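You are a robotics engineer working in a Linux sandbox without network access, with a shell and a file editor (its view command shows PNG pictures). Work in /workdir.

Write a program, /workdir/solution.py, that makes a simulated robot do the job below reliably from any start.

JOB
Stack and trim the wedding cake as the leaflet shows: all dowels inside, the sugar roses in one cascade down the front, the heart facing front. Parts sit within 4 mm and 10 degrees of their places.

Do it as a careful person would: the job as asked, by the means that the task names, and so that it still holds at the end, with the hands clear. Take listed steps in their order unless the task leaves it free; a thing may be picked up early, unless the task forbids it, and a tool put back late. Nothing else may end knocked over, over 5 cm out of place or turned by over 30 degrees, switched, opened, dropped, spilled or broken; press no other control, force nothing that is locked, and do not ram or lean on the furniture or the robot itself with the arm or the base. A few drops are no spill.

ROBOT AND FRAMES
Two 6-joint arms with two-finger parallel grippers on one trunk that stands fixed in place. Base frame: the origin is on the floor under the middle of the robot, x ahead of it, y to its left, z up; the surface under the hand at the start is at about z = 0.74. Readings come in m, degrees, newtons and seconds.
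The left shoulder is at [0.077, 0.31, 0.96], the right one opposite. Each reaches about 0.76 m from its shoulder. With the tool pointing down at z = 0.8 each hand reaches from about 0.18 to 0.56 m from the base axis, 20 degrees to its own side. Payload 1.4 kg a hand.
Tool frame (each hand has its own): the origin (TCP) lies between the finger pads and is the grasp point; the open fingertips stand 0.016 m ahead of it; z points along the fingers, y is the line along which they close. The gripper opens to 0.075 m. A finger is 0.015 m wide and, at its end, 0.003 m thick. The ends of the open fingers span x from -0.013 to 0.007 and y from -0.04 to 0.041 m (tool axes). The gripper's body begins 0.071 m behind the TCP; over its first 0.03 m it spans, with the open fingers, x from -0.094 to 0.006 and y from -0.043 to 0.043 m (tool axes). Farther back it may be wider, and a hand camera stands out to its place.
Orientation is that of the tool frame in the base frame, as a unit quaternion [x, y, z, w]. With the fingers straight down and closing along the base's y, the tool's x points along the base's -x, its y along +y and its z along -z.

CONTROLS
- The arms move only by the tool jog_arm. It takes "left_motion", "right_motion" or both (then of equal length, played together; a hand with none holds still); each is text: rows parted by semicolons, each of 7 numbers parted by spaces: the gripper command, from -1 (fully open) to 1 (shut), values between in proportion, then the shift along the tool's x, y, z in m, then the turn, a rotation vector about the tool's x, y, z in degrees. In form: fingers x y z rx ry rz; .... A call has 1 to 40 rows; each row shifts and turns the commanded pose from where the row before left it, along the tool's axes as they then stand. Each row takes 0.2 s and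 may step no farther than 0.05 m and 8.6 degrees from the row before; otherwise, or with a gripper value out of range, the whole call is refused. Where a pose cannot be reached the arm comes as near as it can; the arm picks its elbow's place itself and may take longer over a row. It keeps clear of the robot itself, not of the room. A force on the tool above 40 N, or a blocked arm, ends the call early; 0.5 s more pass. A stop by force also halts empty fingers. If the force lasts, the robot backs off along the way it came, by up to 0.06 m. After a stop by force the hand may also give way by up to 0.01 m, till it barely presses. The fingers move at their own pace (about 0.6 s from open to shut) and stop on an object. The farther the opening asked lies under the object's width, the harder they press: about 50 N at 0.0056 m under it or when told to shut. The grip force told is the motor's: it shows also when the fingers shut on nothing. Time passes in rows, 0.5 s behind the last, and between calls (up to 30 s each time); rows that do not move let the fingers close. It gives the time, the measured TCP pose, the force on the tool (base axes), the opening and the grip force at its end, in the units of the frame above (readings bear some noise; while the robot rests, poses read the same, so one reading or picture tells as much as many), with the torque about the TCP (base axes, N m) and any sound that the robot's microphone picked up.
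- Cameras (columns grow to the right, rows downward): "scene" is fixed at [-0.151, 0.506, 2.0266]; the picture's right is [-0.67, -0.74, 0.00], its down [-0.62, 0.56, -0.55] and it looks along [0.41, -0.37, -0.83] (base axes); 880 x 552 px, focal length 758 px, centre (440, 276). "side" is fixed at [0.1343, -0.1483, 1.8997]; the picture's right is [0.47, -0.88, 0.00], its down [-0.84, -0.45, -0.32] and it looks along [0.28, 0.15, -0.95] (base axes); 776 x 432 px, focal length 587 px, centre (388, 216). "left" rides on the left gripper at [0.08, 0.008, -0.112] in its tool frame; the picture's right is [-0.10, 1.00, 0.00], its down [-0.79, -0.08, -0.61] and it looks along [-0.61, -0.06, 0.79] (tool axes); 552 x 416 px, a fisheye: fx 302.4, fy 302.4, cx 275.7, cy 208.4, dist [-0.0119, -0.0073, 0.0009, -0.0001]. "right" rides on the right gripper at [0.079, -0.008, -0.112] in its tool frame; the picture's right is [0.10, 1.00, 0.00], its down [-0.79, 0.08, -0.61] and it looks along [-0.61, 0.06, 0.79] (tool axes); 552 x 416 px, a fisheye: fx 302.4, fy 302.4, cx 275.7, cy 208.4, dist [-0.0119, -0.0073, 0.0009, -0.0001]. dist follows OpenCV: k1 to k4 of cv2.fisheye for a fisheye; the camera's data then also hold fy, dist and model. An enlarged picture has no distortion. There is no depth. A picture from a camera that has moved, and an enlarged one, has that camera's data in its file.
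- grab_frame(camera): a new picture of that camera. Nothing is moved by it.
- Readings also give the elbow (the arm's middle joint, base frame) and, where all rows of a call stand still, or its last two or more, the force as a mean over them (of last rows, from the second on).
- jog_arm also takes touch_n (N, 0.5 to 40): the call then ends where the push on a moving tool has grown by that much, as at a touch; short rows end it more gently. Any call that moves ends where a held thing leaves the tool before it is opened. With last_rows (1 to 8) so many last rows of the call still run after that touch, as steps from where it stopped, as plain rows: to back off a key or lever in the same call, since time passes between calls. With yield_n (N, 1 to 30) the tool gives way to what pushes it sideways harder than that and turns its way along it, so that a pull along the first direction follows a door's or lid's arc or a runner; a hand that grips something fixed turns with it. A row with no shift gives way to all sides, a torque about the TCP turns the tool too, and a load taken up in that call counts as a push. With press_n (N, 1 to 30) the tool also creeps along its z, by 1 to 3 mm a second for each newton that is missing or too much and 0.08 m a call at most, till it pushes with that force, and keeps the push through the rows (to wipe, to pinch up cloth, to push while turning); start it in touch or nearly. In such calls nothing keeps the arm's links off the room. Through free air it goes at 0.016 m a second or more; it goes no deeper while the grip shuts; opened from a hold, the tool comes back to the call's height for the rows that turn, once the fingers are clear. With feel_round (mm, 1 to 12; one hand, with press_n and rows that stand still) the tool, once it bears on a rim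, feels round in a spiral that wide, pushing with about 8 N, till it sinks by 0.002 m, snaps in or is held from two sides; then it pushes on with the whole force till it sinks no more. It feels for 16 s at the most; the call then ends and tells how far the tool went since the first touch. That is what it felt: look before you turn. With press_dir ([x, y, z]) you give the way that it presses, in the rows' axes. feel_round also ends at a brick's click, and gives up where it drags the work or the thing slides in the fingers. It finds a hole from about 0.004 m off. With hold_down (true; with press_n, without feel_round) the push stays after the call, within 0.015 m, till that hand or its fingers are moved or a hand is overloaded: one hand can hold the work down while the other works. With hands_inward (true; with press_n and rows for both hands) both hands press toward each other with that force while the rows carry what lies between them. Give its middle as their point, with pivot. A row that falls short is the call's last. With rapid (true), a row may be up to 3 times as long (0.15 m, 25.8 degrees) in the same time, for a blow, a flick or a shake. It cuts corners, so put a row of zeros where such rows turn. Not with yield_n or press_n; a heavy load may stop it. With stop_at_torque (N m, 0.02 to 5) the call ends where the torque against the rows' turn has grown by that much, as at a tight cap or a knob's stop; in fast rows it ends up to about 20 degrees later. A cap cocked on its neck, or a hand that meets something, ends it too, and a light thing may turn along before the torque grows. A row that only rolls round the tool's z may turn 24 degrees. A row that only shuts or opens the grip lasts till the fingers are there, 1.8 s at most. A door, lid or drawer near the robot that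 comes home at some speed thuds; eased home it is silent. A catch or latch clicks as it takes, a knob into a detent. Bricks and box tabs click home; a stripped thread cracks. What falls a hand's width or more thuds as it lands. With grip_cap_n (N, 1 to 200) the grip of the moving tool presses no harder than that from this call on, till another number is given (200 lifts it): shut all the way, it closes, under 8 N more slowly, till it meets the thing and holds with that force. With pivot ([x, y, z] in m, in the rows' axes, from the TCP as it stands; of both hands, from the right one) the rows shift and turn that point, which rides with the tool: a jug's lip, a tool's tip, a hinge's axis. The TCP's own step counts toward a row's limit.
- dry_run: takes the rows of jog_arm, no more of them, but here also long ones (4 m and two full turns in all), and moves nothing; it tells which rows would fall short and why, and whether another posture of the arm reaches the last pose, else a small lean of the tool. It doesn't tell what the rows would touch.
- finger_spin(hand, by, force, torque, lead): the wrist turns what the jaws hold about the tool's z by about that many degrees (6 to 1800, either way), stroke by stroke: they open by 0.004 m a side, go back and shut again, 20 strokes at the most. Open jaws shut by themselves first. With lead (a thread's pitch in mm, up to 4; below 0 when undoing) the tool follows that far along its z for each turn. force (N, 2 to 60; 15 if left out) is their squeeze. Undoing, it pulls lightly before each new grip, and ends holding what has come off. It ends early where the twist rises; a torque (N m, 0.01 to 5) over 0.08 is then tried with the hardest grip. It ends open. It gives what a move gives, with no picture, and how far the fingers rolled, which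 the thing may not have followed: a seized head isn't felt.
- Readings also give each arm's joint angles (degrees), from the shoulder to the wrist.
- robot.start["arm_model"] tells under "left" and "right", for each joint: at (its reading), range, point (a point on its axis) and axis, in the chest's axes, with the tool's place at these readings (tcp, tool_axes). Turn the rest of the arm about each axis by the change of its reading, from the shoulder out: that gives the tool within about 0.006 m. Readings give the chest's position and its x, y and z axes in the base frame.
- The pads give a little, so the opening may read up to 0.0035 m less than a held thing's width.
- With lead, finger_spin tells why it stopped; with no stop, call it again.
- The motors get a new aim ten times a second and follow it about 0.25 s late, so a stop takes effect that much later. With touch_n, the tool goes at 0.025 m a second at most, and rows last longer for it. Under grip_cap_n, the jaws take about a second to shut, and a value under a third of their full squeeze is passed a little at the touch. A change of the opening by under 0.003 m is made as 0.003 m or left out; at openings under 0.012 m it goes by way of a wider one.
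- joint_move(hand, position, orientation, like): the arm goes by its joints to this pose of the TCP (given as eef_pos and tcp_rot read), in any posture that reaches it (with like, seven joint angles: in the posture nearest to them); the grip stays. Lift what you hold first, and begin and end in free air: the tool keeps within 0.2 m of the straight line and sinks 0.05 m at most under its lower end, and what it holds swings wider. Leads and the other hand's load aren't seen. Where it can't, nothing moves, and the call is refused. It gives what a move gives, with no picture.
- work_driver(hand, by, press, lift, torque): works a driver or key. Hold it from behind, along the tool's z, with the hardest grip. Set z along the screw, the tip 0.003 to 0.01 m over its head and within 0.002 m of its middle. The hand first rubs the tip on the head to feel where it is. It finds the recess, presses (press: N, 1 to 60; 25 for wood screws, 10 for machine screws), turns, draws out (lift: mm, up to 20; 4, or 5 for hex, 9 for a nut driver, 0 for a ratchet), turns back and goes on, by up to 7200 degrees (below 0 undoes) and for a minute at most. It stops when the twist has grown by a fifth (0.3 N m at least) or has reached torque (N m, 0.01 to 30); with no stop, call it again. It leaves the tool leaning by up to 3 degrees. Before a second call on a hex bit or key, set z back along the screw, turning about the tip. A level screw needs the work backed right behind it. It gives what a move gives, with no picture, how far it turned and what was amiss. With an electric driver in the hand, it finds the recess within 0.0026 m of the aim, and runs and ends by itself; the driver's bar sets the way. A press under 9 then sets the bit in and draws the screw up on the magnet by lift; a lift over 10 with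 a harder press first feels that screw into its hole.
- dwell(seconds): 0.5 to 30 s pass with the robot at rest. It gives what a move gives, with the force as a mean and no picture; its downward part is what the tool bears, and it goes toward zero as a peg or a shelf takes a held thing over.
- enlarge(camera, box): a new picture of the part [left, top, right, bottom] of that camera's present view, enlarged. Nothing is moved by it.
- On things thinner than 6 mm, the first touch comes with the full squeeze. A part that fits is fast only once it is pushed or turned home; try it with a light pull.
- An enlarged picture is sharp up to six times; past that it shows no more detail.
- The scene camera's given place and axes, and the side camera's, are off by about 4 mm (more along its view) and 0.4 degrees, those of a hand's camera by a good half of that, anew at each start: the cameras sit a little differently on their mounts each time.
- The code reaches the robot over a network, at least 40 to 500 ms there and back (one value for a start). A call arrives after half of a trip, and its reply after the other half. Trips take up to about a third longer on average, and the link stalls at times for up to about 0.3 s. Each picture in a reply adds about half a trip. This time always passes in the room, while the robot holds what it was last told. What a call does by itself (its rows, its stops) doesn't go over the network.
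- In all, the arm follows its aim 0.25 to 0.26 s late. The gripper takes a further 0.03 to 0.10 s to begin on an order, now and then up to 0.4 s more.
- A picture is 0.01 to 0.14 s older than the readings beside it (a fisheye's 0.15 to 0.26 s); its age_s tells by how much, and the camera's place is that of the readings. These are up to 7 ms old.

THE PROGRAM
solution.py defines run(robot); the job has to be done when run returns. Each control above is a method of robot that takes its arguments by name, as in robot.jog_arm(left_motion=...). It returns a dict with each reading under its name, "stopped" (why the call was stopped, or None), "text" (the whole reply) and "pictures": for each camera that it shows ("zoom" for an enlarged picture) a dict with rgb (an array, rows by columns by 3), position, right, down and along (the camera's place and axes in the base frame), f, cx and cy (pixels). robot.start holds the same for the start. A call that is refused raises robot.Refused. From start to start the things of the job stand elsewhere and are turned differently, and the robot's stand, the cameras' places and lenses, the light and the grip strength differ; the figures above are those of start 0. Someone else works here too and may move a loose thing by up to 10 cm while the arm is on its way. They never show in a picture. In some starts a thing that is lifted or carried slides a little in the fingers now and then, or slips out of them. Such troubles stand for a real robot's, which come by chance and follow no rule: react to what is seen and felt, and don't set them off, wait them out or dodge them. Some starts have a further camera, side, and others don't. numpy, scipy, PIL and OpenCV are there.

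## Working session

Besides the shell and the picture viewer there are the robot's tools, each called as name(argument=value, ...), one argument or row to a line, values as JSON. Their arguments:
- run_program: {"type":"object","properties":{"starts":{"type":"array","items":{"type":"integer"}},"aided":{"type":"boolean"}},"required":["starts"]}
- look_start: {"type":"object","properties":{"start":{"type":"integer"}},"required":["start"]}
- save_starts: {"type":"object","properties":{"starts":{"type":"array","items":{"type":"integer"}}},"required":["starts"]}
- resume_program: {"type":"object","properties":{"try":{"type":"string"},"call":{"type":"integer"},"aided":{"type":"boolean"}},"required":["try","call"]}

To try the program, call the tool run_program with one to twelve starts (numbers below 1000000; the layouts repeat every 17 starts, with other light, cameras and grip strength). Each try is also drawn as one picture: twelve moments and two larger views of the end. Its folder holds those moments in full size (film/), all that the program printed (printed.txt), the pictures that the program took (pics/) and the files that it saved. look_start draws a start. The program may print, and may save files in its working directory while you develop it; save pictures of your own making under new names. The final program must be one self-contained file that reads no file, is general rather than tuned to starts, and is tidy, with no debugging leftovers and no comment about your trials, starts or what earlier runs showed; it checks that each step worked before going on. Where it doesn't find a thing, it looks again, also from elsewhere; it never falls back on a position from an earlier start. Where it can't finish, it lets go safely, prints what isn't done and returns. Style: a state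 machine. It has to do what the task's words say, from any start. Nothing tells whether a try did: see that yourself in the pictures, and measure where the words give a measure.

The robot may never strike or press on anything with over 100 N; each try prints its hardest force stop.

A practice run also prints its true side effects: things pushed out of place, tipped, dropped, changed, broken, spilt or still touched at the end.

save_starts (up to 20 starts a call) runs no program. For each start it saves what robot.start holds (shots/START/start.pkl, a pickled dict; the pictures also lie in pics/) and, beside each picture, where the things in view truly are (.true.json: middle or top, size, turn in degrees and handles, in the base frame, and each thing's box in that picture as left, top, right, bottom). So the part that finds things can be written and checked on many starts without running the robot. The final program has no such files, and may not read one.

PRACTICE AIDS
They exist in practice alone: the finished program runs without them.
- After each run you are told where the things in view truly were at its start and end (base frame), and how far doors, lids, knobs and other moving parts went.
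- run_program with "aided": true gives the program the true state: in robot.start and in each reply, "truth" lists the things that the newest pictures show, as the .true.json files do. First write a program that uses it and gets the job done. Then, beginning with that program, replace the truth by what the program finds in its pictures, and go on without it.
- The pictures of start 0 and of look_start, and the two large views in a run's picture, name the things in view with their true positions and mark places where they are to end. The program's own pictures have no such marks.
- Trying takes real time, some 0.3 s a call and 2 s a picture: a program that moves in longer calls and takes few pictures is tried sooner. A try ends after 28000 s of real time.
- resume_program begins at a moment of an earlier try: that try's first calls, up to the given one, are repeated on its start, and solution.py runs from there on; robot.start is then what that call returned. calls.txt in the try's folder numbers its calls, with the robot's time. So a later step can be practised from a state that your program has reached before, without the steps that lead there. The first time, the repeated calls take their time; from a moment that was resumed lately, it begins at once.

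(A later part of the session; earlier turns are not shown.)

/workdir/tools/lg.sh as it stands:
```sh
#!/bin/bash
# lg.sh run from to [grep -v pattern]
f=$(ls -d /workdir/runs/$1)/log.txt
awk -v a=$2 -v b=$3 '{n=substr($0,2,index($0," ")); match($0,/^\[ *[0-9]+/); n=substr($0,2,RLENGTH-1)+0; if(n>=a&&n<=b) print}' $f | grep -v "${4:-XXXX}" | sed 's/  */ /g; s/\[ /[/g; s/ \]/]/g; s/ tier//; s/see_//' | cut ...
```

```bash
cd /workdir; W=175 tools/lg.sh 059_start1068 63 330 "register|search" | head -210
```

```text
[63 0] ===== check
[64 0] heights [1.2 0.3 0.2 -0.1 0.6 0.4 0.1 -0.2 0.5] best 0.12 at 0.7 yaw -0.4 right
[64 0] jam q 0.88 tilt 18.2 [0.4 0.4 -5.6]
[65 109] go right 1 [270. -440. 1040.] [25. 15.] err [1.2 -0.8 0.7] 0.3 w 75.1
[65 109] PRINT In step 'check': the medium does not sit right.
[65 109] ===== recover
[66 110] ===== survey
[67 116] go left 6 [270. 440. 1040.] [-25. 15.] err [1.6 -0.7 1.1] 0.3 w 75.1
[67 116] ===== choose
[67 116] plan medium True right 0.8 [43.2 39.3] 0
[67 116] ===== approach
[68 120] go right 1 [418.5 -114.2 1007.3] [43.2 39.3] err [-2.9 -1.1 2.6] 0.1 w 75.1
[69 120] locate right large q 0.97 [-1. 0.2 -1.8] [0.1 -0. 0.4] at [448. -48.6 850.] 0.2 corr [-1.6 -0.7 -2.3] [0.4 1. -0.3]
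[69 120] ===== grip
[71 125] go right 1 [468. -64.7 977.3] [43.2 39.3] err [1.4 -1.1 -0.6] 0.6 w 34.4
[72 125] register right large q 0.98 [0.3 -0.3 0.1] [0. -0.1 -0.]
[73 128] go right 1 [468. -64.7 959.3] [43.2 39.3] err [-0.7 0.4 -1.7] 0.6 w 34.4
[74 128] register right large q 0.96 [-0.5 0.2 0.2] [0. 0.1 0.1]
[74 128] grasp miss [-2.7 2.1 -3.9]
[75 130] go right 1 [468. -64.7 952.3] [43.2 39.3] err [-1.5 -0.6 -3.] 0.3 w 34.4
[76 130] register right large q 0.94 [0.2 -0.3 -0.] [-0.1 0. -0.]
[76 130] grasp miss [3.1 -0.2 1.5]
[77 132] go right 1 [468. -64.7 952.3] [43.2 39.3] err [0.2 -0.1 -0.8] 0.0 w 34.4
[78 132] register right large q 0.95 [-0.1 0. -0.2] [0.1 -0.1 -0.]
[78 132] grasp miss [0.1 -0.4 0.5]
[79 135] close right w 16.7 8.1
[81 138] close right w 16.7 8.9
[83 141] close right w 16.7 8.4
[85 144] close right w 16.7 8.1
[87 147] close right w 16.7 8.0
[89 150] close right w 16.7 8.1
[91 154] close right w 16.7 8.8
[93 156] close right w 16.7 8.3
[95 159] close right w 16.7 8.1
[97 162] close right w 16.7 8.0
[99 165] close right w 16.7 7.4
[101 168] close right w 16.7 7.9
[103 171] close right w 16.7 8.5
[105 174] close right w 16.7 7.8
[106 176] go right 1 [468.9 -63.9 981.9] [43.2 39.1] err [-2.1 -3.4 -5.9] 1.5 w 15.1 F [0.7 -0.3 -7.6]
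[106 176] ===== carry
[107 180] go right 1 [434.8 -61.8 986.7] [45.2 39.8] err [-3.4 -1. -4.5] 1.4 w 13.1
[108 180] locate right large q 0.86 [1.8 1.3 2.] [0.3 0.4 -0.1] at [448. -48.6 850.] 0.2 corr [-4.1 -1.2 -4.4] [0.7 0.9 -0.5]
[109 181] post [0.5 0.5 0.6 0.7] [-50. 45.]
[111 186] go left 1 [317.4 97.5 998.] [-50. 45.] err [3.5 -1.2 5.4] 0.9 w 75.1
[112 186] locate left large q 0.98 [0.1 3.1 -5.] [0.9 0.3 0.1] at [448. -48.6 850.] 0.2 corr [-3.9 2.5 -0.2] [1.4 -0.3 4.7]
[114 186] SEEK [8.5 9.8 2.6 4.7] [8.7 9.8 2.5 5.3]
[114 186] SEEK [8.5 9.8 2.6 4.7] [8.5 9.8 2.5 5.5]
[114 186] together q [85 98 25 47] sq [97.8 100.2] off [0.5 0.3 20.3] lean 38.1 H [-0.5 0.2 -0.3]
[114 186] miss [-19.2 -14.7 17.8] tilt 0.4 yaw -0.8
[115 191] go right 1 [448.6 -48.2 974.3] [45.8 38.1] err [-5.3 -2.6 -1.8] 0.9 w 12.4
[117 191] SEEK [9.4 9.7 2.7 5.2] [9.4 9.7 2.7 5.]
[117 191] SEEK [9.4 9.7 2.7 5.2] [9.4 9.7 2.7 5.]
[117 191] together q [94 97 26 51] sq [97.7 100.9] off [0.4 0.5 20.6] lean 38.2 H [0.1 0.1 0.2]
[117 191] miss [-6.1 -3.1 10.6] tilt 1.0 yaw -0.2
[117 191] ===== align
[118 195] go right 1 [449.5 -47.1 966.5] [45.9 37.3] err [0.8 0.4 2.] 0.3 w 12.4
[120 195] SEEK [9.4 9.7 2.5 5.3] [9.4 9.7 2.3 5.2]
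[120 195] SEEK [9.4 9.7 2.5 5.3] [9.4 9.6 2.4 5.2]
[120 195] together TROUBLE the medium is not seen over the cake [9.4 9.7 2.5 5.3]
[120 195] PRINT In step 'align': the medium is not seen over the cake.
[120 195] ===== recover
[121 199] go right 1 [450.3 -46.7 982.5] [45.9 37.] err [-0.1 0.1 -1.4] 0.2 w 12.4 F [-0.6 -0.7 -6.8]
[121 199] ===== carry
[122 203] go left 1 [270. 440. 1040.] [-25. 15.] err [-1.4 -0.1 -0.2] 0.8 w 75.1
[123 205] go right 1 [434.3 -62.2 987.6] [46.1 38.2] err [2.6 3.7 2.3] 0.3 w 12.4
[124 205] locate right large q 0.92 [1.1 -1.2 0.5] [-0.1 0.5 -0.] at [448. -48.6 850.] 0.2 corr [-5.2 0.5 -4.4] [1. 0.9 -0.7]
[125 207] post [0.6 0.7 0.9 0.9] [-50. 45.]
[127 212] go left 1 [336.6 74.5 985.3] [-50. 45.] err [3.5 -1.7 1.5] 1.0 w 75.1
[128 212] locate left large q 0.98 [-0.7 -0.8 -0.5] [0. 0. -0.1] at [448. -48.6 850.] 0.2 corr [-3.7 2.7 -0.3] [1.4 -0.2 4.6]
[130 212] SEEK [9. 9.7 2.9 5.4] [9. 9.8 2.6 6.]
[130 212] SEEK [9. 9.7 2.9 5.4] [8.8 9.7 2.5 5.]
[130 212] together q [90 97 28 54] sq [97.7 102.1] off [0.7 0.8 21.1] lean 38.5 H [-0.3 0.4 0.4]
[130 212] miss [-12.9 -9.7 26.1] tilt 0.2 yaw 0.3
[131 217] go right 1 [448.7 -47.7 975.1] [46.1 38.5] err [-0.5 -1.7 -1.2] 0.5 w 12.4
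[133 217] SEEK [9.2 9.8 2.3 5.6] [9.4 9.8 2.7 6.]
[133 217] SEEK [9.2 9.8 2.3 5.6] [9.4 9.9 2.2 3.8]
[133 217] together q [91 98 23 56] sq [97. 102.3] off [0.4 0.7 21.2] lean 37.7 H [-0.1 0.2 -0.7]
[133 217] miss [-0.6 -1.4 11.] tilt 1.0 yaw -0.6
[133 217] ===== align
[134 221] go right 1 [449.3 -49. 967.2] [45.5 37.8] err [2.5 0.9 3.] 0.7 w 12.4
[136 221] SEEK [9.3 9.9 2.8 6.] [9.2 9.9 2.9 5.7]
[136 221] SEEK [9.3 9.9 2.8 6.] [8.9 9.9 2.9 5.9]
[136 221] together TROUBLE the medium is not seen over the cake [9.3 9.9 2.8 6.]
[136 221] PRINT In step 'align': the medium is not seen over the cake.
[136 221] ===== recover
[137 225] go right 1 [451.8 -48.1 983.2] [45.5 38.5] err [-2. -1. -3.] 0.7 w 12.4 F [-2.1 -0.9 -9.1]
[138 229] go left 1 [270. 440. 1040.] [-25. 15.] err [-0.9 0.9 -2.3] 0.5 w 75.1
[138 229] ===== set_down
[139 236] go right 6 [330.4 140.7 843.2] [45.9 37.7] err [-2.1 -0.4 0.9] 0.7 w 12.4
[140 238] go right 1 [330.4 140.7 824.2] [45.9 37.7] err [-0.5 1.6 0.6] 0.4 w 12.4 F [0.4 -0.1 -2.6]
[140 238] ===== release
[143 244] go right 1 [338.9 153.2 893.4] [45.3 41.7] err [-0.3 0.5 -0.7] 0.5 w 33.5
[143 244] ===== check
[144 244] locate right medium q 0.88 [0.1 0.1 -0.2] [0.1 -0.1 -0.] at [332.1 144.2 802.] 0.4 corr [-4.7 -1.1 6.7] [1.1 4.7 -0.4]
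[144 244] ===== choose
[144 244] plan medium True right 1.5 [45.4 36.] 0
[144 244] ===== approach
[145 247] go right 1 [303.9 115.9 877.] [45.4 36.] err [3.5 4.7 -0.] 1.6 w 33.5
[146 247] locate right medium q 0.70 [0.1 0.1 -0.1] [-0. -0. -0.] at [333.9 146.3 802.] -0.0 corr [-4.2 -0.6 5.2] [1. 3.7 -0.4]
[146 247] ===== grip
[148 253] go right 1 [333.9 146.3 847.] [45. 36.] err [1.1 -0.3 2.] 0.1 w 33.5
[149 253] register right medium q 0.62 [2.2 1. 0.8] [0. 0.1 -0.3]
[150 256] go right 1 [333.9 146.3 829.] [45. 36.] err [1.1 1.4 1.1] 0.3 w 33.5
[151 256] register right medium q 0.58 [-2.4 -2.2 3.6] [-1. 0.4 0.1]
[151 256] grasp miss [-6.5 -0.1 -0.9]
[152 259] go right 1 [333.9 146.3 822.] [45. 36.] err [0.9 -1.1 0.6] 0.4 w 33.5
[153 259] register right medium q 0.51 [-1. 0. -0.2] [0.2 0.2 -0.]
[153 259] grasp miss [-0.8 -2.1 -0.4]
[154 262] go right 1 [333.9 146.3 822.] [45. 36.] err [0.2 0.2 0.9] 0.3 w 33.5
[155 262] register right medium q 0.54 [-0.6 0.2 0.3] [-0. 0.3 0.7]
[155 262] grasp miss [-0.7 -0.6 -0.2]
[156 265] close right w 14.6 8.7
[158 269] close right w 12.8 5.2
[159 270] close right w 12.8 5.3
[160 272] go right 1 [334.1 147.2 852.5] [44. 36.1] err [-3.3 -4.1 -5.3] 1.4 w 12.6 F [1. 0.1 -7.]
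[160 272] ===== carry
[161 279] go right 6 [434.4 -62.2 987.5] [44.2 36.1] err [-3. -0. -4.4] 0.9 w 12.6
[162 279] locate right large q 0.91 [-1.8 -0.9 3.3] [-0.9 0.5 -0.7] at [448. -48.6 850.] 0.2 corr [-1.9 -1.4 -2.9] [0.7 1.4 -0.5]
[163 281] post [0.5 1.4 1.4 1.4] [-40. 45.]
[165 286] go left 1 [294. 72.6 998.] [-40. 45.] err [-0.6 3.9 -1.1] 0.3 w 75.1
[166 286] locate left large q 0.96 [1.7 -0.9 1.9] [-0.2 -0.2 0.1] at [448. -48.6 850.] 0.2 corr [-4.4 2.6 -1.1] [1.4 0.1 4.7]
[168 286] together q [72 98 94 91] sq [98.9 79.1] off [4.6 4.1 18.1] lean 36.6 H [0.2 0.2 -0.5]
[168 286] miss [-21.9 -21.7 19.6] tilt 0.6 yaw 0.4
[169 290] go right 1 [452.7 -44.5 972.1] [44.1 36.6] err [-1.8 -3.1 -1.] 0.6 w 12.6
[171 290] together q [92 98 92 96] sq [98.6 78.6] off [5.2 4.5 17.8] lean 35.5 H [0.3 -0.1 0.6]
[171 290] miss [-1.9 -0.9 10.8] tilt 0.9 yaw 0.5
[171 290] ===== align
[172 293] go right 1 [452.8 -45.2 963.9] [44.6 36.4] err [-1.6 -0.1 1.6] 0.2 w 12.6
[174 293] together q [96 96 93 97] sq [98.5 78.4] off [5.4 4.7 17.7] lean 35.7 H [-0. -0.1 -0.]
[174 293] miss [-1.9 -0.5 5.7] tilt 0.7 yaw 0.5
[175 296] go right 1 [453.4 -44.7 963.7] [44.6 36.2] err [-0.7 -0.9 -0.6] 0.3 w 12.6
[177 296] together q [96 95 92 95] sq [98.5 78.4] off [5.5 4.8 17.6] lean 35.7 H [0.1 -0. 0.1]
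[177 296] miss [-1.1 -0.5 3.6] tilt 0.5 yaw 0.6
[178 299] go right 1 [453.5 -44.4 963.7] [44.6 36.] err [-2.1 -1.3 -1.2] 0.7 w 12.6
[180 299] together q [96 96 92 95] sq [98.4 78.3] off [5.5 4.9 17.6] lean 36.0 H [-0.1 -0. 0.2]
[180 299] miss [-3.6 -1.9 3.] tilt 0.9 yaw 0.6
[181 302] go right 1 [454.8 -43.6 963.5] [44.7 35.3] err [-0.9 -0.4 -1.2] 0.0 w 12.6
[183 302] together q [96 96 93 96] sq [98.4 78.2] off [5.6 4.9 17.6] lean 35.6 H [-0. 0. 0.]
[183 302] miss [-0.6 -0.1 2.7] tilt 0.6 yaw 0.6
[183 302] ===== enter
[184 305] go right 1 [454.4 -43.8 955.5] [44.7 35.2] err [3.9 2.4 4.1] 1.1 w 12.6 F [1.3 1. -1.]
[186 305] together q [96 93 90 97] sq [98.3 78.2] off [5.7 4.9 18.] lean 38.0 H [0.1 -0. -0.1]
[186 305] miss [2.6 1.6 0.1] tilt 1.8 yaw 0.6
[187 308] go right 1 [456.1 -42.8 967.7] [44.6 36.4] err [0.6 0. -1.] 0.3 w 12.6 F [1.5 0.5 -7.6]
[189 308] together q [96 95 93 97] sq [98.4 78.4] off [5.6 4.9 18.] lean 36.8 H [-0.1 0. -0.]
[189 308] miss [1.5 0.6 5.5] tilt 1.0 yaw 0.6
[189 308] ===== align
[190 311] go right 1 [455. -43.7 963.9] [44.6 36.1] err [1.1 0.3 2.1] 0.4 w 12.6
[192 311] together q [96 93 92 97] sq [98.4 78.3] off [5.7 4.9 17.9] lean 36.8 H [-0.1 0. -0.1]
[192 311] miss [1.5 0.5 6.2] tilt 0.7 yaw 0.6
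[193 314] go right 1 [454.7 -43.9 963.9] [44.5 36.4] err [0.1 0.3 1.] 0.2 w 12.6
[195 314] together q [96 97 93 97] sq [98.4 78.3] off [5.7 4.9 18.] lean 36.8 H [-0. 0.1 0.1]
[195 314] miss [0.3 -0.4 4.9] tilt 0.6 yaw 0.6
[195 314] ===== enter
[196 318] go right 1 [454.5 -43.7 955.9] [44.5 36.4] err [1.1 1.6 1.4] 0.4 w 12.6 F [1.4 -0.1 -2.]
[198 318] SEEK [9.5 9.5 6.3 8.1] [9.1 9.5 6.1 8.]
[198 318] together q [94 95 63 80] sq [97.4 77.4] off [5.7 4.9 18.3] lean 38.9 H [0.3 -0.2 -0.2]
[198 318] miss [0. -0.3 -1.7] tilt 1.8 yaw -0.7
[198 318] ===== release
[201 325] go right 1 [465.4 -36.3 1024.7] [44.2 40.2] err [4.4 2.7 5.2] 1.5 w 33.7
[201 325] ===== check
[202 325] heights [8.8 3. 5.6 2.3 3.1 2.2 2.8 2.2 2.2] best 0.88 at 0.2 yaw 0.9 left
[202 325] dents [97.4 94.9] [98.2 93.3] q 0.98
[203 330] go left 1 [270. 440. 1040.] [-25. 15.] err [2. 1.9 0.5] 0.2 w 75.1
[203 330] ===== choose
[203 330] plan small False right 9.2 [-29.2 68.] 0
[203 330] ===== approach
[204 359] go right 6 [746.1 -307.6 865.] [-29.2 68.] err [0.4 -0.2 4.] 0.6 w 33.7
[205 359] locate right small q 0.95 [-0.1 0.1 0.] [-0.1 -0.1 11.6] at [761.4 -310. 796.] 9.6 corr [-2. -2.1 -4.1] [0.4 1.1 -0.9]
[205 359] ===== grip
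[207 363] go right 1 [761.4 -310. 841.] [-29.4 68.] err [1. 0.6 0.3] 0.5 w 33.7
[208 363] register right small q 0.96 [0.2 -0.2 0.] [0.1 0.2 0.]
[209 366] go right 1 [761.4 -310. 823.] [-29.4 68.] err [1.9 -0.3 3.1] 0.8 w 33.7
[210 366] register right small q 0.93 [0.2 -0.1 0.3] [0.1 0.1 -0.1]
[210 366] grasp miss [-9.7 0.7 -2.3]
[211 368] go right 1 [761.4 -310. 816.] [-29.4 68.] err [4.1 -0.3 5.3] 1.2 w 33.7
[212 368] register right small q 0.93 [-0.1 -0.4 -0.1] [-0.2 0.1 -0.2]
[212 368] grasp miss [-6.4 2.1 1.3]
[213 370] go right 1 [761.4 -310. 816.] [-29.4 68.] err [-1.7 -0.1 -3.8] 0.8 w 33.7
[214 370] register right small q 0.93 [0.5 0.9 1.] [0.2 0. -0.1]
[214 370] grasp miss [5. -1.9 0.5]
[215 372] go right 1 [761.4 -310. 816.] [-29.4 68.] err [-1.1 -0.4 -1.1] 0.4 w 33.7
[216 372] register right small q 0.92 [-0.1 0.6 0.] [0. -0. -0.]
[216 372] grasp miss [1.2 -1.3 0.]
[217 375] close right w 15.7 5.2
[219 378] close right w 14.6 2.3
[221 381] close right w 14.2 4.5
[223 384] close right w 14.2 3.9
[225 387] close right w 13.7 7.5
[226 389] close right w 13.3 6.6
[227 390] go right 1 [760.4 -310.3 827.3] [-29.5 67.7] err [-4.1 -0.5 -8.] 1.5 w 13.3 F [10.4 1. -4.]
[227 390] ===== set_down
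[228 398] go right 6 [399.3 -420.3 835.3] [20.9 67.7] err [-2.2 -2. -5.7] 1.6 w 13.3
[229 401] go right 1 [399.3 -420.3 816.3] [20.9 67.7] err [-0.3 1.5 -0.3] 0.6 w 13.3 F [-0.4 -0.9 0.4]
[229 401] ===== release
[232 406] go right 1 [402.3 -418.7 881.] [21.7 68.8] err [-0.3 0.3 1.] 0.5 w 33.8
[232 406] ===== check
[233 406] locate right small q 0.95 [2.4 1. -1.1] [-0.2 -0.6 10.2] at [399.4 -421.5 796.] 60.1 corr [-2.6 -3.6 -3.9] [-0.3 0.8 0.2]
[233 406] ===== choose
[233 406] plan small True right 0.3 [15.1 36.] 90
[233 406] ===== approach
[234 411] go right 6 [359.4 -421.5 865.] [15.1 36.] err [2.2 0.3 0.4] 0.8 w 33.8
[235 411] locate right small q 0.89 [1.3 0.5 -2.1] [0.5 -2.1 2.6] at [400.9 -420.8 796.] 47.4 corr [-3.4 -4. -0.8] [-0. 2. 0.1]
[235 411] ===== choose
[235 411] plan small True right 0.2 [2.4 36.] 90
[235 411] ===== approach
[236 414] go right 1 [360.9 -420.8 865.] [2.4 36.] err [-1.3 0.1 1.] 0.2 w 33.8
[237 414] locate right small q 0.87 [1.1 0.2 -2.1] [0.2 -2.5 1.5] at [401.2 -419.9 796.] 34.3 corr [-3.5 -4.1 -1.2] [0. 2.1 0.]
[237 414] ===== choose
```

View /workdir/runs/059_start1068/film.png

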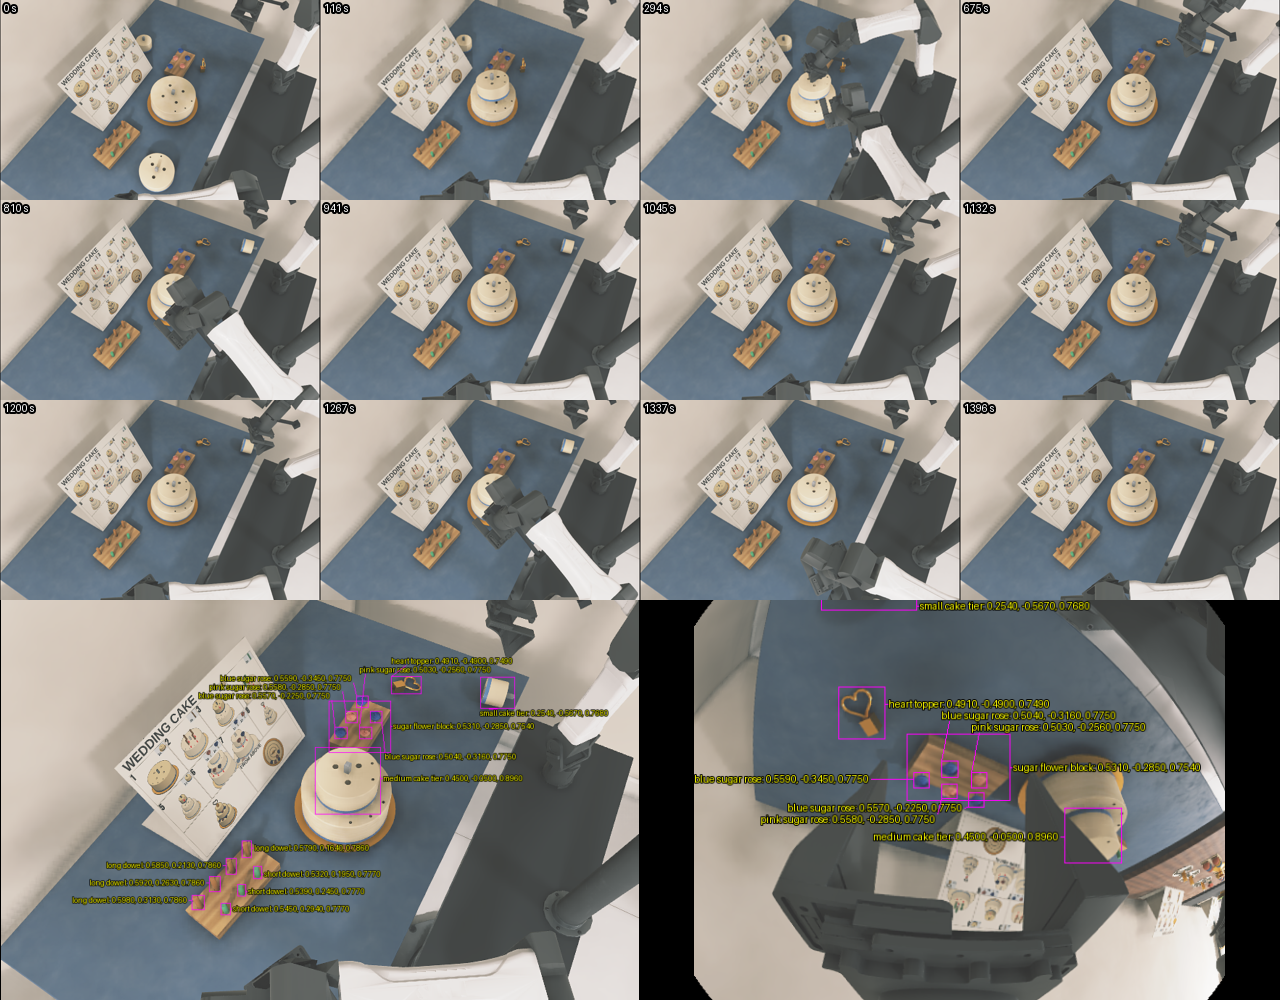

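```bash
cd /workdir; W=175 tools/lg.sh 059_start1068 237 420 "search|  go " | head -150; python tools/ovm.py 3 620 059_start1068:205,216,233,235,237,239
```

```text
[237 414] locate right small q 0.87 [1.1 0.2 -2.1] [0.2 -2.5 1.5] at [401.2 -419.9 796.] 34.3 corr [-3.5 -4.1 -1.2] [0. 2.1 0.]
[237 414] ===== choose
[237 414] plan small True right 0.1 [-10.7 36.] 90
[237 414] ===== approach
[238 417] go right 1 [361.2 -419.9 865.] [-10.7 36.] err [1.8 0.7 1.5] 0.4 w 33.8
[239 417] locate right small q 0.86 [0.6 0.1 -2.] [-0.4 -2.7 -1.7] at [401.6 -419.4 796.] 17.0 corr [-3.4 -4.1 -1.8] [0.1 1.9 -0.]
[239 417] ===== choose
[239 417] plan small True right 0.1 [-28. 36.] 90
[239 417] ===== approach
[240 421] go right 1 [361.6 -419.4 865.] [-28. 36.] err [-1.6 0.5 -0.5] 0.6 w 33.8
[241 421] locate right small q 0.86 [0.6 0.6 -1.8] [-1.8 -2.1 -3.8] at [406. -421.6 796.] 55.8 corr [-1.5 -5.3 -5.4] [0.2 -1.2 -0.1]
[241 421] ===== choose
[241 421] plan small True right 0.2 [10.8 36.] 90
[241 421] ===== approach
[242 426] go right 6 [366. -421.6 865.] [10.8 36.] err [0.2 1.2 -0.9] 0.3 w 33.8
[243 426] locate right small q 0.88 [0.9 0.2 -2.4] [0.4 -2.9 3.1] at [401.4 -422.1 796.] 43.9 corr [-3.7 -5.6 -1.2] [0.1 1.6 0.]
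[243 426] ===== grip
[245 431] go right 1 [401.4 -422.1 841.] [-1.1 36.] err [-1.1 1.5 -0.1] 0.3 w 33.8
[246 431] register right small q 0.76 [-1. 1. 1.8] [0. 0.8 -0.]
[247 433] go right 1 [401.4 -422.1 823.] [-1.1 36.] err [0.3 -0.3 1.1] 0.5 w 33.8
[248 433] register right small q 0.68 [0.4 -0.1 0.1] [-0.1 0.8 -0.]
[248 433] grasp miss [-4.3 -0.2 -6.7]
[249 435] go right 1 [401.4 -422.1 816.] [-1.1 36.] err [2.7 -2.1 1.3] 0.6 w 33.8
[250 435] register right small q 0.76 [0.6 0.3 0.1] [0. 0.6 -0.]
[250 435] grasp miss [-2.3 -2.3 0.2]
[251 438] go right 1 [401.4 -422.1 816.] [-1.1 36.] err [-0.6 0.4 0.2] 0.4 w 33.8
[252 438] register right small q 0.74 [0. -0.2 0.] [-0.1 0.5 -0.]
[252 438] grasp miss [0.5 0.5 -0.6]
[253 441] close right w 14.2 19.2
[255 444] close right w 13.3 5.4
[256 445] close right w 13.3 4.3
[257 448] go right 1 [400.4 -421.9 845.6] [-1.2 35.8] err [-1.6 0.7 -4.1] 0.7 w 13.3 F [-0.1 0.3 -3.7]
[257 448] ===== carry
[258 457] go right 6 [427.4 -49.3 1042.6] [45.1 35.8] err [-0.8 -3.6 -4.2] 1.5 w 13.3
[259 457] locate right large q 0.91 [0.7 -0.1 0.5] [1.9 -0.7 -0.1] at [448. -48.6 850.] 0.2 corr [-3.3 -0.1 -3.4] [0.5 0.9 -0.5]
[260 458] post [0.2 0.2 0.3 0.4] [-40. 45.]
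[262 463] go left 1 [317. 53.3 1047.3] [-40. 45.] err [-4.6 2.1 1.1] 0.3 w 75.1
[263 463] locate left large q 0.95 [-0.9 -0.8 -1.1] [0.1 0.1 0.1] at [448. -48.6 850.] 0.2 corr [-4. 3.3 -1.8] [1.6 0.2 4.8]
[265 463] together q [88 98 83 95] sq [82.8 99.9] off [-0.7 0.6 20.8] lean 34.1 H [0.1 0.2 -1.1]
[265 463] miss [-20.1 1.4 19.6] tilt 1.7 yaw -1.6
[266 468] go right 1 [447.5 -49.3 1030.8] [45.3 34.1] err [-2. -0.6 -1.7] 0.5 w 13.3
[268 468] together q [89 97 84 94] sq [83.1 100.] off [-0.9 0.8 21.1] lean 34.1 H [0. 0.1 -0.3]
[268 468] miss [-1.9 -1.5 10.7] tilt 0.5 yaw -0.5
[268 468] ===== align
[269 471] go right 1 [447.7 -49.1 1023.1] [44.8 33.6] err [1.5 0.6 4.2] 0.6 w 13.3
[271 471] together q [90 98 82 92] sq [83.2 100.1] off [-0.9 0.9 21.1] lean 34.1 H [0. -0.1 -0.1]
[271 471] miss [2.3 0.8 8.4] tilt 0.3 yaw -0.5
[272 474] go right 1 [446.8 -49.6 1023.1] [44.9 34.3] err [1.1 0.8 -2.] 0.3 w 13.3
[274 474] together q [88 96 81 91] sq [83.1 100.2] off [-1. 0.9 21.1] lean 34.0 H [-0.1 0.1 0.1]
[274 474] miss [0.7 0.2 0.9] tilt 0.2 yaw -0.4
[274 474] ===== enter
[275 477] go right 1 [447.3 -49.4 1015.1] [44.9 33.8] err [0.5 0.5 2.9] 0.5 w 13.3 F [4.8 2.8 1.2]
[277 477] together q [92 95 82 91] sq [83.1 100.2] off [-1. 0.9 21.1] lean 34.4 H [-0.1 0. 0.1]
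[277 477] miss [0.9 0.1 -0.8] tilt 0.3 yaw -0.4
[278 480] go right 1 [447. -49.2 1027.1] [45.1 34.2] err [-0.4 -0.4 -2.8] 0.3 w 13.3 F [-3.9 -2.5 -3.5]
[280 480] together q [86 97 82 90] sq [83.3 100.1] off [-1. 0.9 21.2] lean 34.4 H [0.2 -0.1 -0.1]
[280 480] miss [-0.3 -0.4 5.8] tilt 0.3 yaw -0.5
[280 480] ===== align
[281 483] go right 1 [447.2 -49.1 1023.2] [45.1 34.1] err [0.4 0.2 -3.9] 0.0 w 13.3
[283 483] together q [93 93 83 91] sq [83.3 100.3] off [-1.1 0.9 21.2] lean 34.4 H [0. 0. 0.1]
[283 483] miss [0.3 0.1 0.2] tilt 0.4 yaw -0.4
[283 483] ===== enter
[284 486] go right 1 [447.1 -49.1 1015.2] [45.1 34.1] err [-1. -0.1 4.3] 0.7 w 13.3 F [4.1 2. 1.3]
[286 486] together q [92 94 82 92] sq [83.5 100.2] off [-1.2 1. 21.2] lean 35.0 H [-0.2 0.1 -0.1]
[286 486] miss [-0.7 -0.4 -0.6] tilt 0.6 yaw -0.4
[287 490] go right 1 [447.1 -49. 1027.2] [45.1 34.6] err [-1. -0.5 -1.6] 0.4 w 13.3 F [-4.1 -3.5 -4.]
[289 490] together q [88 97 83 90] sq [83.6 100.1] off [-1.1 1. 21.2] lean 35.2 H [0.1 -0.1 -0.1]
[289 490] miss [-1.5 -0.6 7.] tilt 0.8 yaw -0.6
[289 490] ===== align
[290 492] go right 1 [447.5 -48.6 1023.2] [45. 34.4] err [-0.8 -0.1 0.7] 0.1 w 13.3
[292 492] together q [87 97 83 90] sq [83.7 100.1] off [-1.1 1.1 21.2] lean 35.3 H [0.1 -0.1 -0.]
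[292 492] miss [-0.9 -0. 5.] tilt 0.8 yaw -0.6
[292 492] ===== enter
[293 496] go right 1 [447.5 -48.7 1015.2] [45.1 34.5] err [0.6 0.5 5.1] 0.7 w 13.3 F [5.1 3.5 1.6]
[295 496] together q [93 94 84 89] sq [83.8 100.1] off [-1.3 1.1 21.3] lean 35.5 H [-0.1 0.3 0.1]
[295 496] miss [0.5 1.1 0.] tilt 0.7 yaw -0.5
[296 499] go right 1 [447.1 -49. 1027.3] [45.2 34.9] err [-1.2 0.2 -2.7] 0.5 w 13.3 F [-3.7 -1.2 -3.8]
[298 499] together q [85 98 85 90] sq [83.8 100.1] off [-1.1 1.1 21.2] lean 35.4 H [0. -0.2 -0.]
[298 499] miss [-1.4 0.3 6.1] tilt 0.7 yaw -0.4
[298 499] ===== align
[299 502] go right 1 [447.6 -49. 1023.3] [45.4 34.7] err [0.2 1. 0.8] 0.5 w 13.3
[301 502] together q [89 97 85 90] sq [83.7 100.1] off [-1.2 1.1 21.2] lean 35.5 H [0. -0. -0.1]
[301 502] miss [-0. 1.5 4.8] tilt 0.5 yaw -0.2
[302 505] go right 1 [447.5 -49.4 1023.2] [45.6 35.] err [-0.8 -0.3 -0.9] 0.3 w 13.3
[304 505] together q [88 95 85 90] sq [83.8 100.1] off [-1.2 1.1 21.2] lean 35.5 H [-0. 0.1 0.1]
[304 505] miss [-0.6 -0.6 2.3] tilt 0.8 yaw -0.0
[304 505] ===== enter
[305 508] go right 1 [447.6 -49. 1015.3] [45.8 34.7] err [-0.6 -0.4 4.5] 0.6 w 13.3 F [4.5 3.6 0.1]
[307 508] together q [93 94 85 89] sq [83.8 100.] off [-1.1 1.1 21.2] lean 35.5 H [-0.1 -0. 0.]
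[307 508] miss [0.1 -0.3 0.5] tilt 0.3 yaw -0.0
[308 511] go right 1 [447. -49.3 1027.2] [45.9 35.3] err [-0.1 -0.9 -3.3] 0.2 w 13.3 F [-5.4 -1.3 -4.4]
[310 511] together q [84 96 85 89] sq [83.8 100.] off [-1.1 1.1 21.2] lean 35.5 H [0. -0.1 -0.1]
[310 511] miss [-0.2 -0.6 5.8] tilt 0.2 yaw -0.2
[310 511] ===== align
[311 514] go right 1 [447. -49.4 1023.2] [45.7 35.3] err [0.7 0.2 -0.4] 0.2 w 13.3
[313 514] together q [85 96 84 91] sq [83.8 100.1] off [-1.2 1.1 21.2] lean 35.5 H [-0. -0. 0.]
[313 514] miss [0.6 0.1 3.3] tilt 0.2 yaw -0.0
[313 514] ===== enter
[314 517] go right 1 [446.9 -49.5 1015.2] [45.8 35.4] err [-1.3 -0.7 4.4] 0.3 w 13.3 F [5.2 2.5 0.9]
[316 517] together q [91 93 84 90] sq [83.8 100.1] off [-1.2 1.1 21.3] lean 35.5 H [-0. 0.1 0.2]
[316 517] miss [-0.9 -0.2 -0.2] tilt 0.2 yaw 0.4
[316 517] PRINT In step 'enter': the small does not go in.
[316 517] ===== recover
[317 521] go right 1 [445.8 -50. 1039.3] [46. 35.6] err [-1.1 1.5 -1.3] 0.2 w 13.3 F [-4. -2.2 -4.6]
[317 521] ===== carry
[318 525] go left 1 [270. 440. 1040.] [-25. 15.] err [1.4 0.3 -2.6] 0.3 w 75.1
[319 527] go right 1 [426.9 -49.8 1044.3] [45.6 35.5] err [-0.9 1.3 6.6] 1.1 w 13.3
[320 527] locate right large q 0.79 [2.9 3.3 -2.7] [-0.6 0.8 0.6] at [448. -48.6 850.] 0.2 corr [-7.9 -6.2 -1.] [1.6 0.2 1.3]
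[321 529] post [0.3 0.3 0.5 0.6] [-50. 45.]
[323 534] go left 1 [336.6 74.5 1047.3] [-50. 45.] err [-2.6 -2.3 1.5] 0.5 w 75.1
[324 534] locate left large q 0.98 [-0.5 -3. 1.2] [-0. 0. -1.3] at [448. -48.6 850.] 0.2 corr [-3.4 2.6 -0.8] [1.4 -0.1 4.7]
[326 534] SEEK [5.6 9.8 8.7 3.] [6.1 9.8 6. 8.6]
[326 534] SEEK [6.1 9.8 6. 8.6] [6.8 9.8 6.2 8.5]
[326 534] together q [61 98 60 86] sq [86.9 99.6] off [-5. 4.9 23.2] lean 36.2 H [0. 0.5 0.4]
[326 534] miss [-19.2 1.4 31.6] tilt 0.9 yaw 0.5
[327 540] go right 6 [443.2 -53.5 1033.2] [45.3 36.2] err [-4.1 1. -3.6] 1.0 w 13.3
[329 540] SEEK [5.6 9.7 7. 8.7] [8. 9.7 8.5 8.7]
[329 540] together q [79 97 84 87] sq [84.9 100.4] off [-2.1 1.6 22.] lean 35.5 H [-0.5 0.4 -0.2]
[329 540] miss [-5.2 0.1 8.5] tilt 0.8 yaw 0.3
[329 540] ===== align
[330 543] go right 1 [447.2 -49.8 1024.] [45.3 34.7] err [-0.7 0.6 -2.] 0.4 w 13.3
[332 543] together q [84 96 82 85] sq [84.2 100.2] off [-1.5 1.1 21.4] lean 35.4 H [-0. -0.1 0.1]
[332 543] miss [-1.7 0.9 2.9] tilt 1.1 yaw 0.7
[333 546] go right 1 [447.8 -48.9 1023.4] [45.5 34.3] err [-1.2 -0.3 -0.9] 0.2 w 13.3
[335 546] together q [89 97 84 84] sq [83.9 100.1] off [-1.2 1. 21.3] lean 35.4 H [-0. -0.1 0.1]
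[335 546] miss [-1. -0.2 2.9] tilt 1.0 yaw 0.7
[335 546] ===== enter
[336 549] go right 1 [447.9 -48.8 1015.3] [45.5 34.4] err [3.3 1.7 3.5] 0.9 w 13.1 F [1.1 0.5 2.5]
[338 549] together q [88 92 83 84] sq [84. 100.] off [-1.2 1.1 21.1] lean 36.9 H [-0.1 -0.1 -0.]
[338 549] miss [2.6 1.4 -0.1] tilt 1.7 yaw 0.7
[339 552] go right 1 [448.5 -48. 1027.1] [45.5 35.2] err [0.3 -0.3 -1.] 0.3 w 13.1 F [-0.3 1.3 -4.4]
[341 552] together q [85 97 85 84] sq [84.2 100.] off [-1.2 1.1 21.2] lean 37.0 H [-0. 0.1 0.1]
[341 552] miss [-0.3 -0.4 6.2] tilt 2.1 yaw 0.7
[341 552] ===== align
[342 556] go right 1 [447. -49.7 1023.2] [44.8 37.] err [0.6 -0.7 1.2] 0.4 w 13.1
[344 556] together q [90 97 81 85] sq [84.2 100.] off [-1.2 1.1 21.2] lean 37.1 H [-0. 0. 0.1]
[344 556] miss [0.7 -0.8 4.8] tilt 0.3 yaw 0.2
[345 558] go right 1 [446.5 -49.8 1023.2] [45. 37.3] err [1.6 -0.7 1.] 0.3 w 13.1
[347 558] together q [90 98 82 85] sq [84.2 100.] off [-1.2 1.1 21.2] lean 37.1 H [-0. -0.1 0.]
[347 558] miss [2.2 -0.9 4.9] tilt 0.6 yaw -0.0
[348 561] go right 1 [446.1 -49.8 1023.2] [44.8 37.5] err [1. -0.8 0.6] 0.2 w 13.1
[350 561] together q [90 97 83 85] sq [84.3 100.] off [-1.2 1.2 21.2] lean 37.1 H [0. 0.1 0.]
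[350 561] miss [1.3 -1. 4.6] tilt 0.5 yaw -0.3
[351 564] go right 1 [446.2 -49.9 1023.2] [44.6 37.5] err [0.1 -0.6 -0.5] 0.0 w 13.1
[353 564] together q [90 97 84 84] sq [84.3 100.] off [-1.2 1.2 21.2] lean 37.0 H [-0. 0. 0.]
[353 564] miss [0.1 -0.7 3.5] tilt 0.5 yaw -0.3
[353 564] ===== enter
[354 568] go right 1 [446.2 -49.8 1015.2] [44.7 37.4] err [0.6 1. 3.1] 0.6 w 13.1 F [4.6 1.6 1.4]
[356 568] together q [91 95 80 84] sq [84.6 99.9] off [-1.4 1.2 21.2] lean 38.1 H [-0. -0.1 -0.1]
[356 568] miss [0.6 0.2 -0.7] tilt 0.7 yaw -1.4
```

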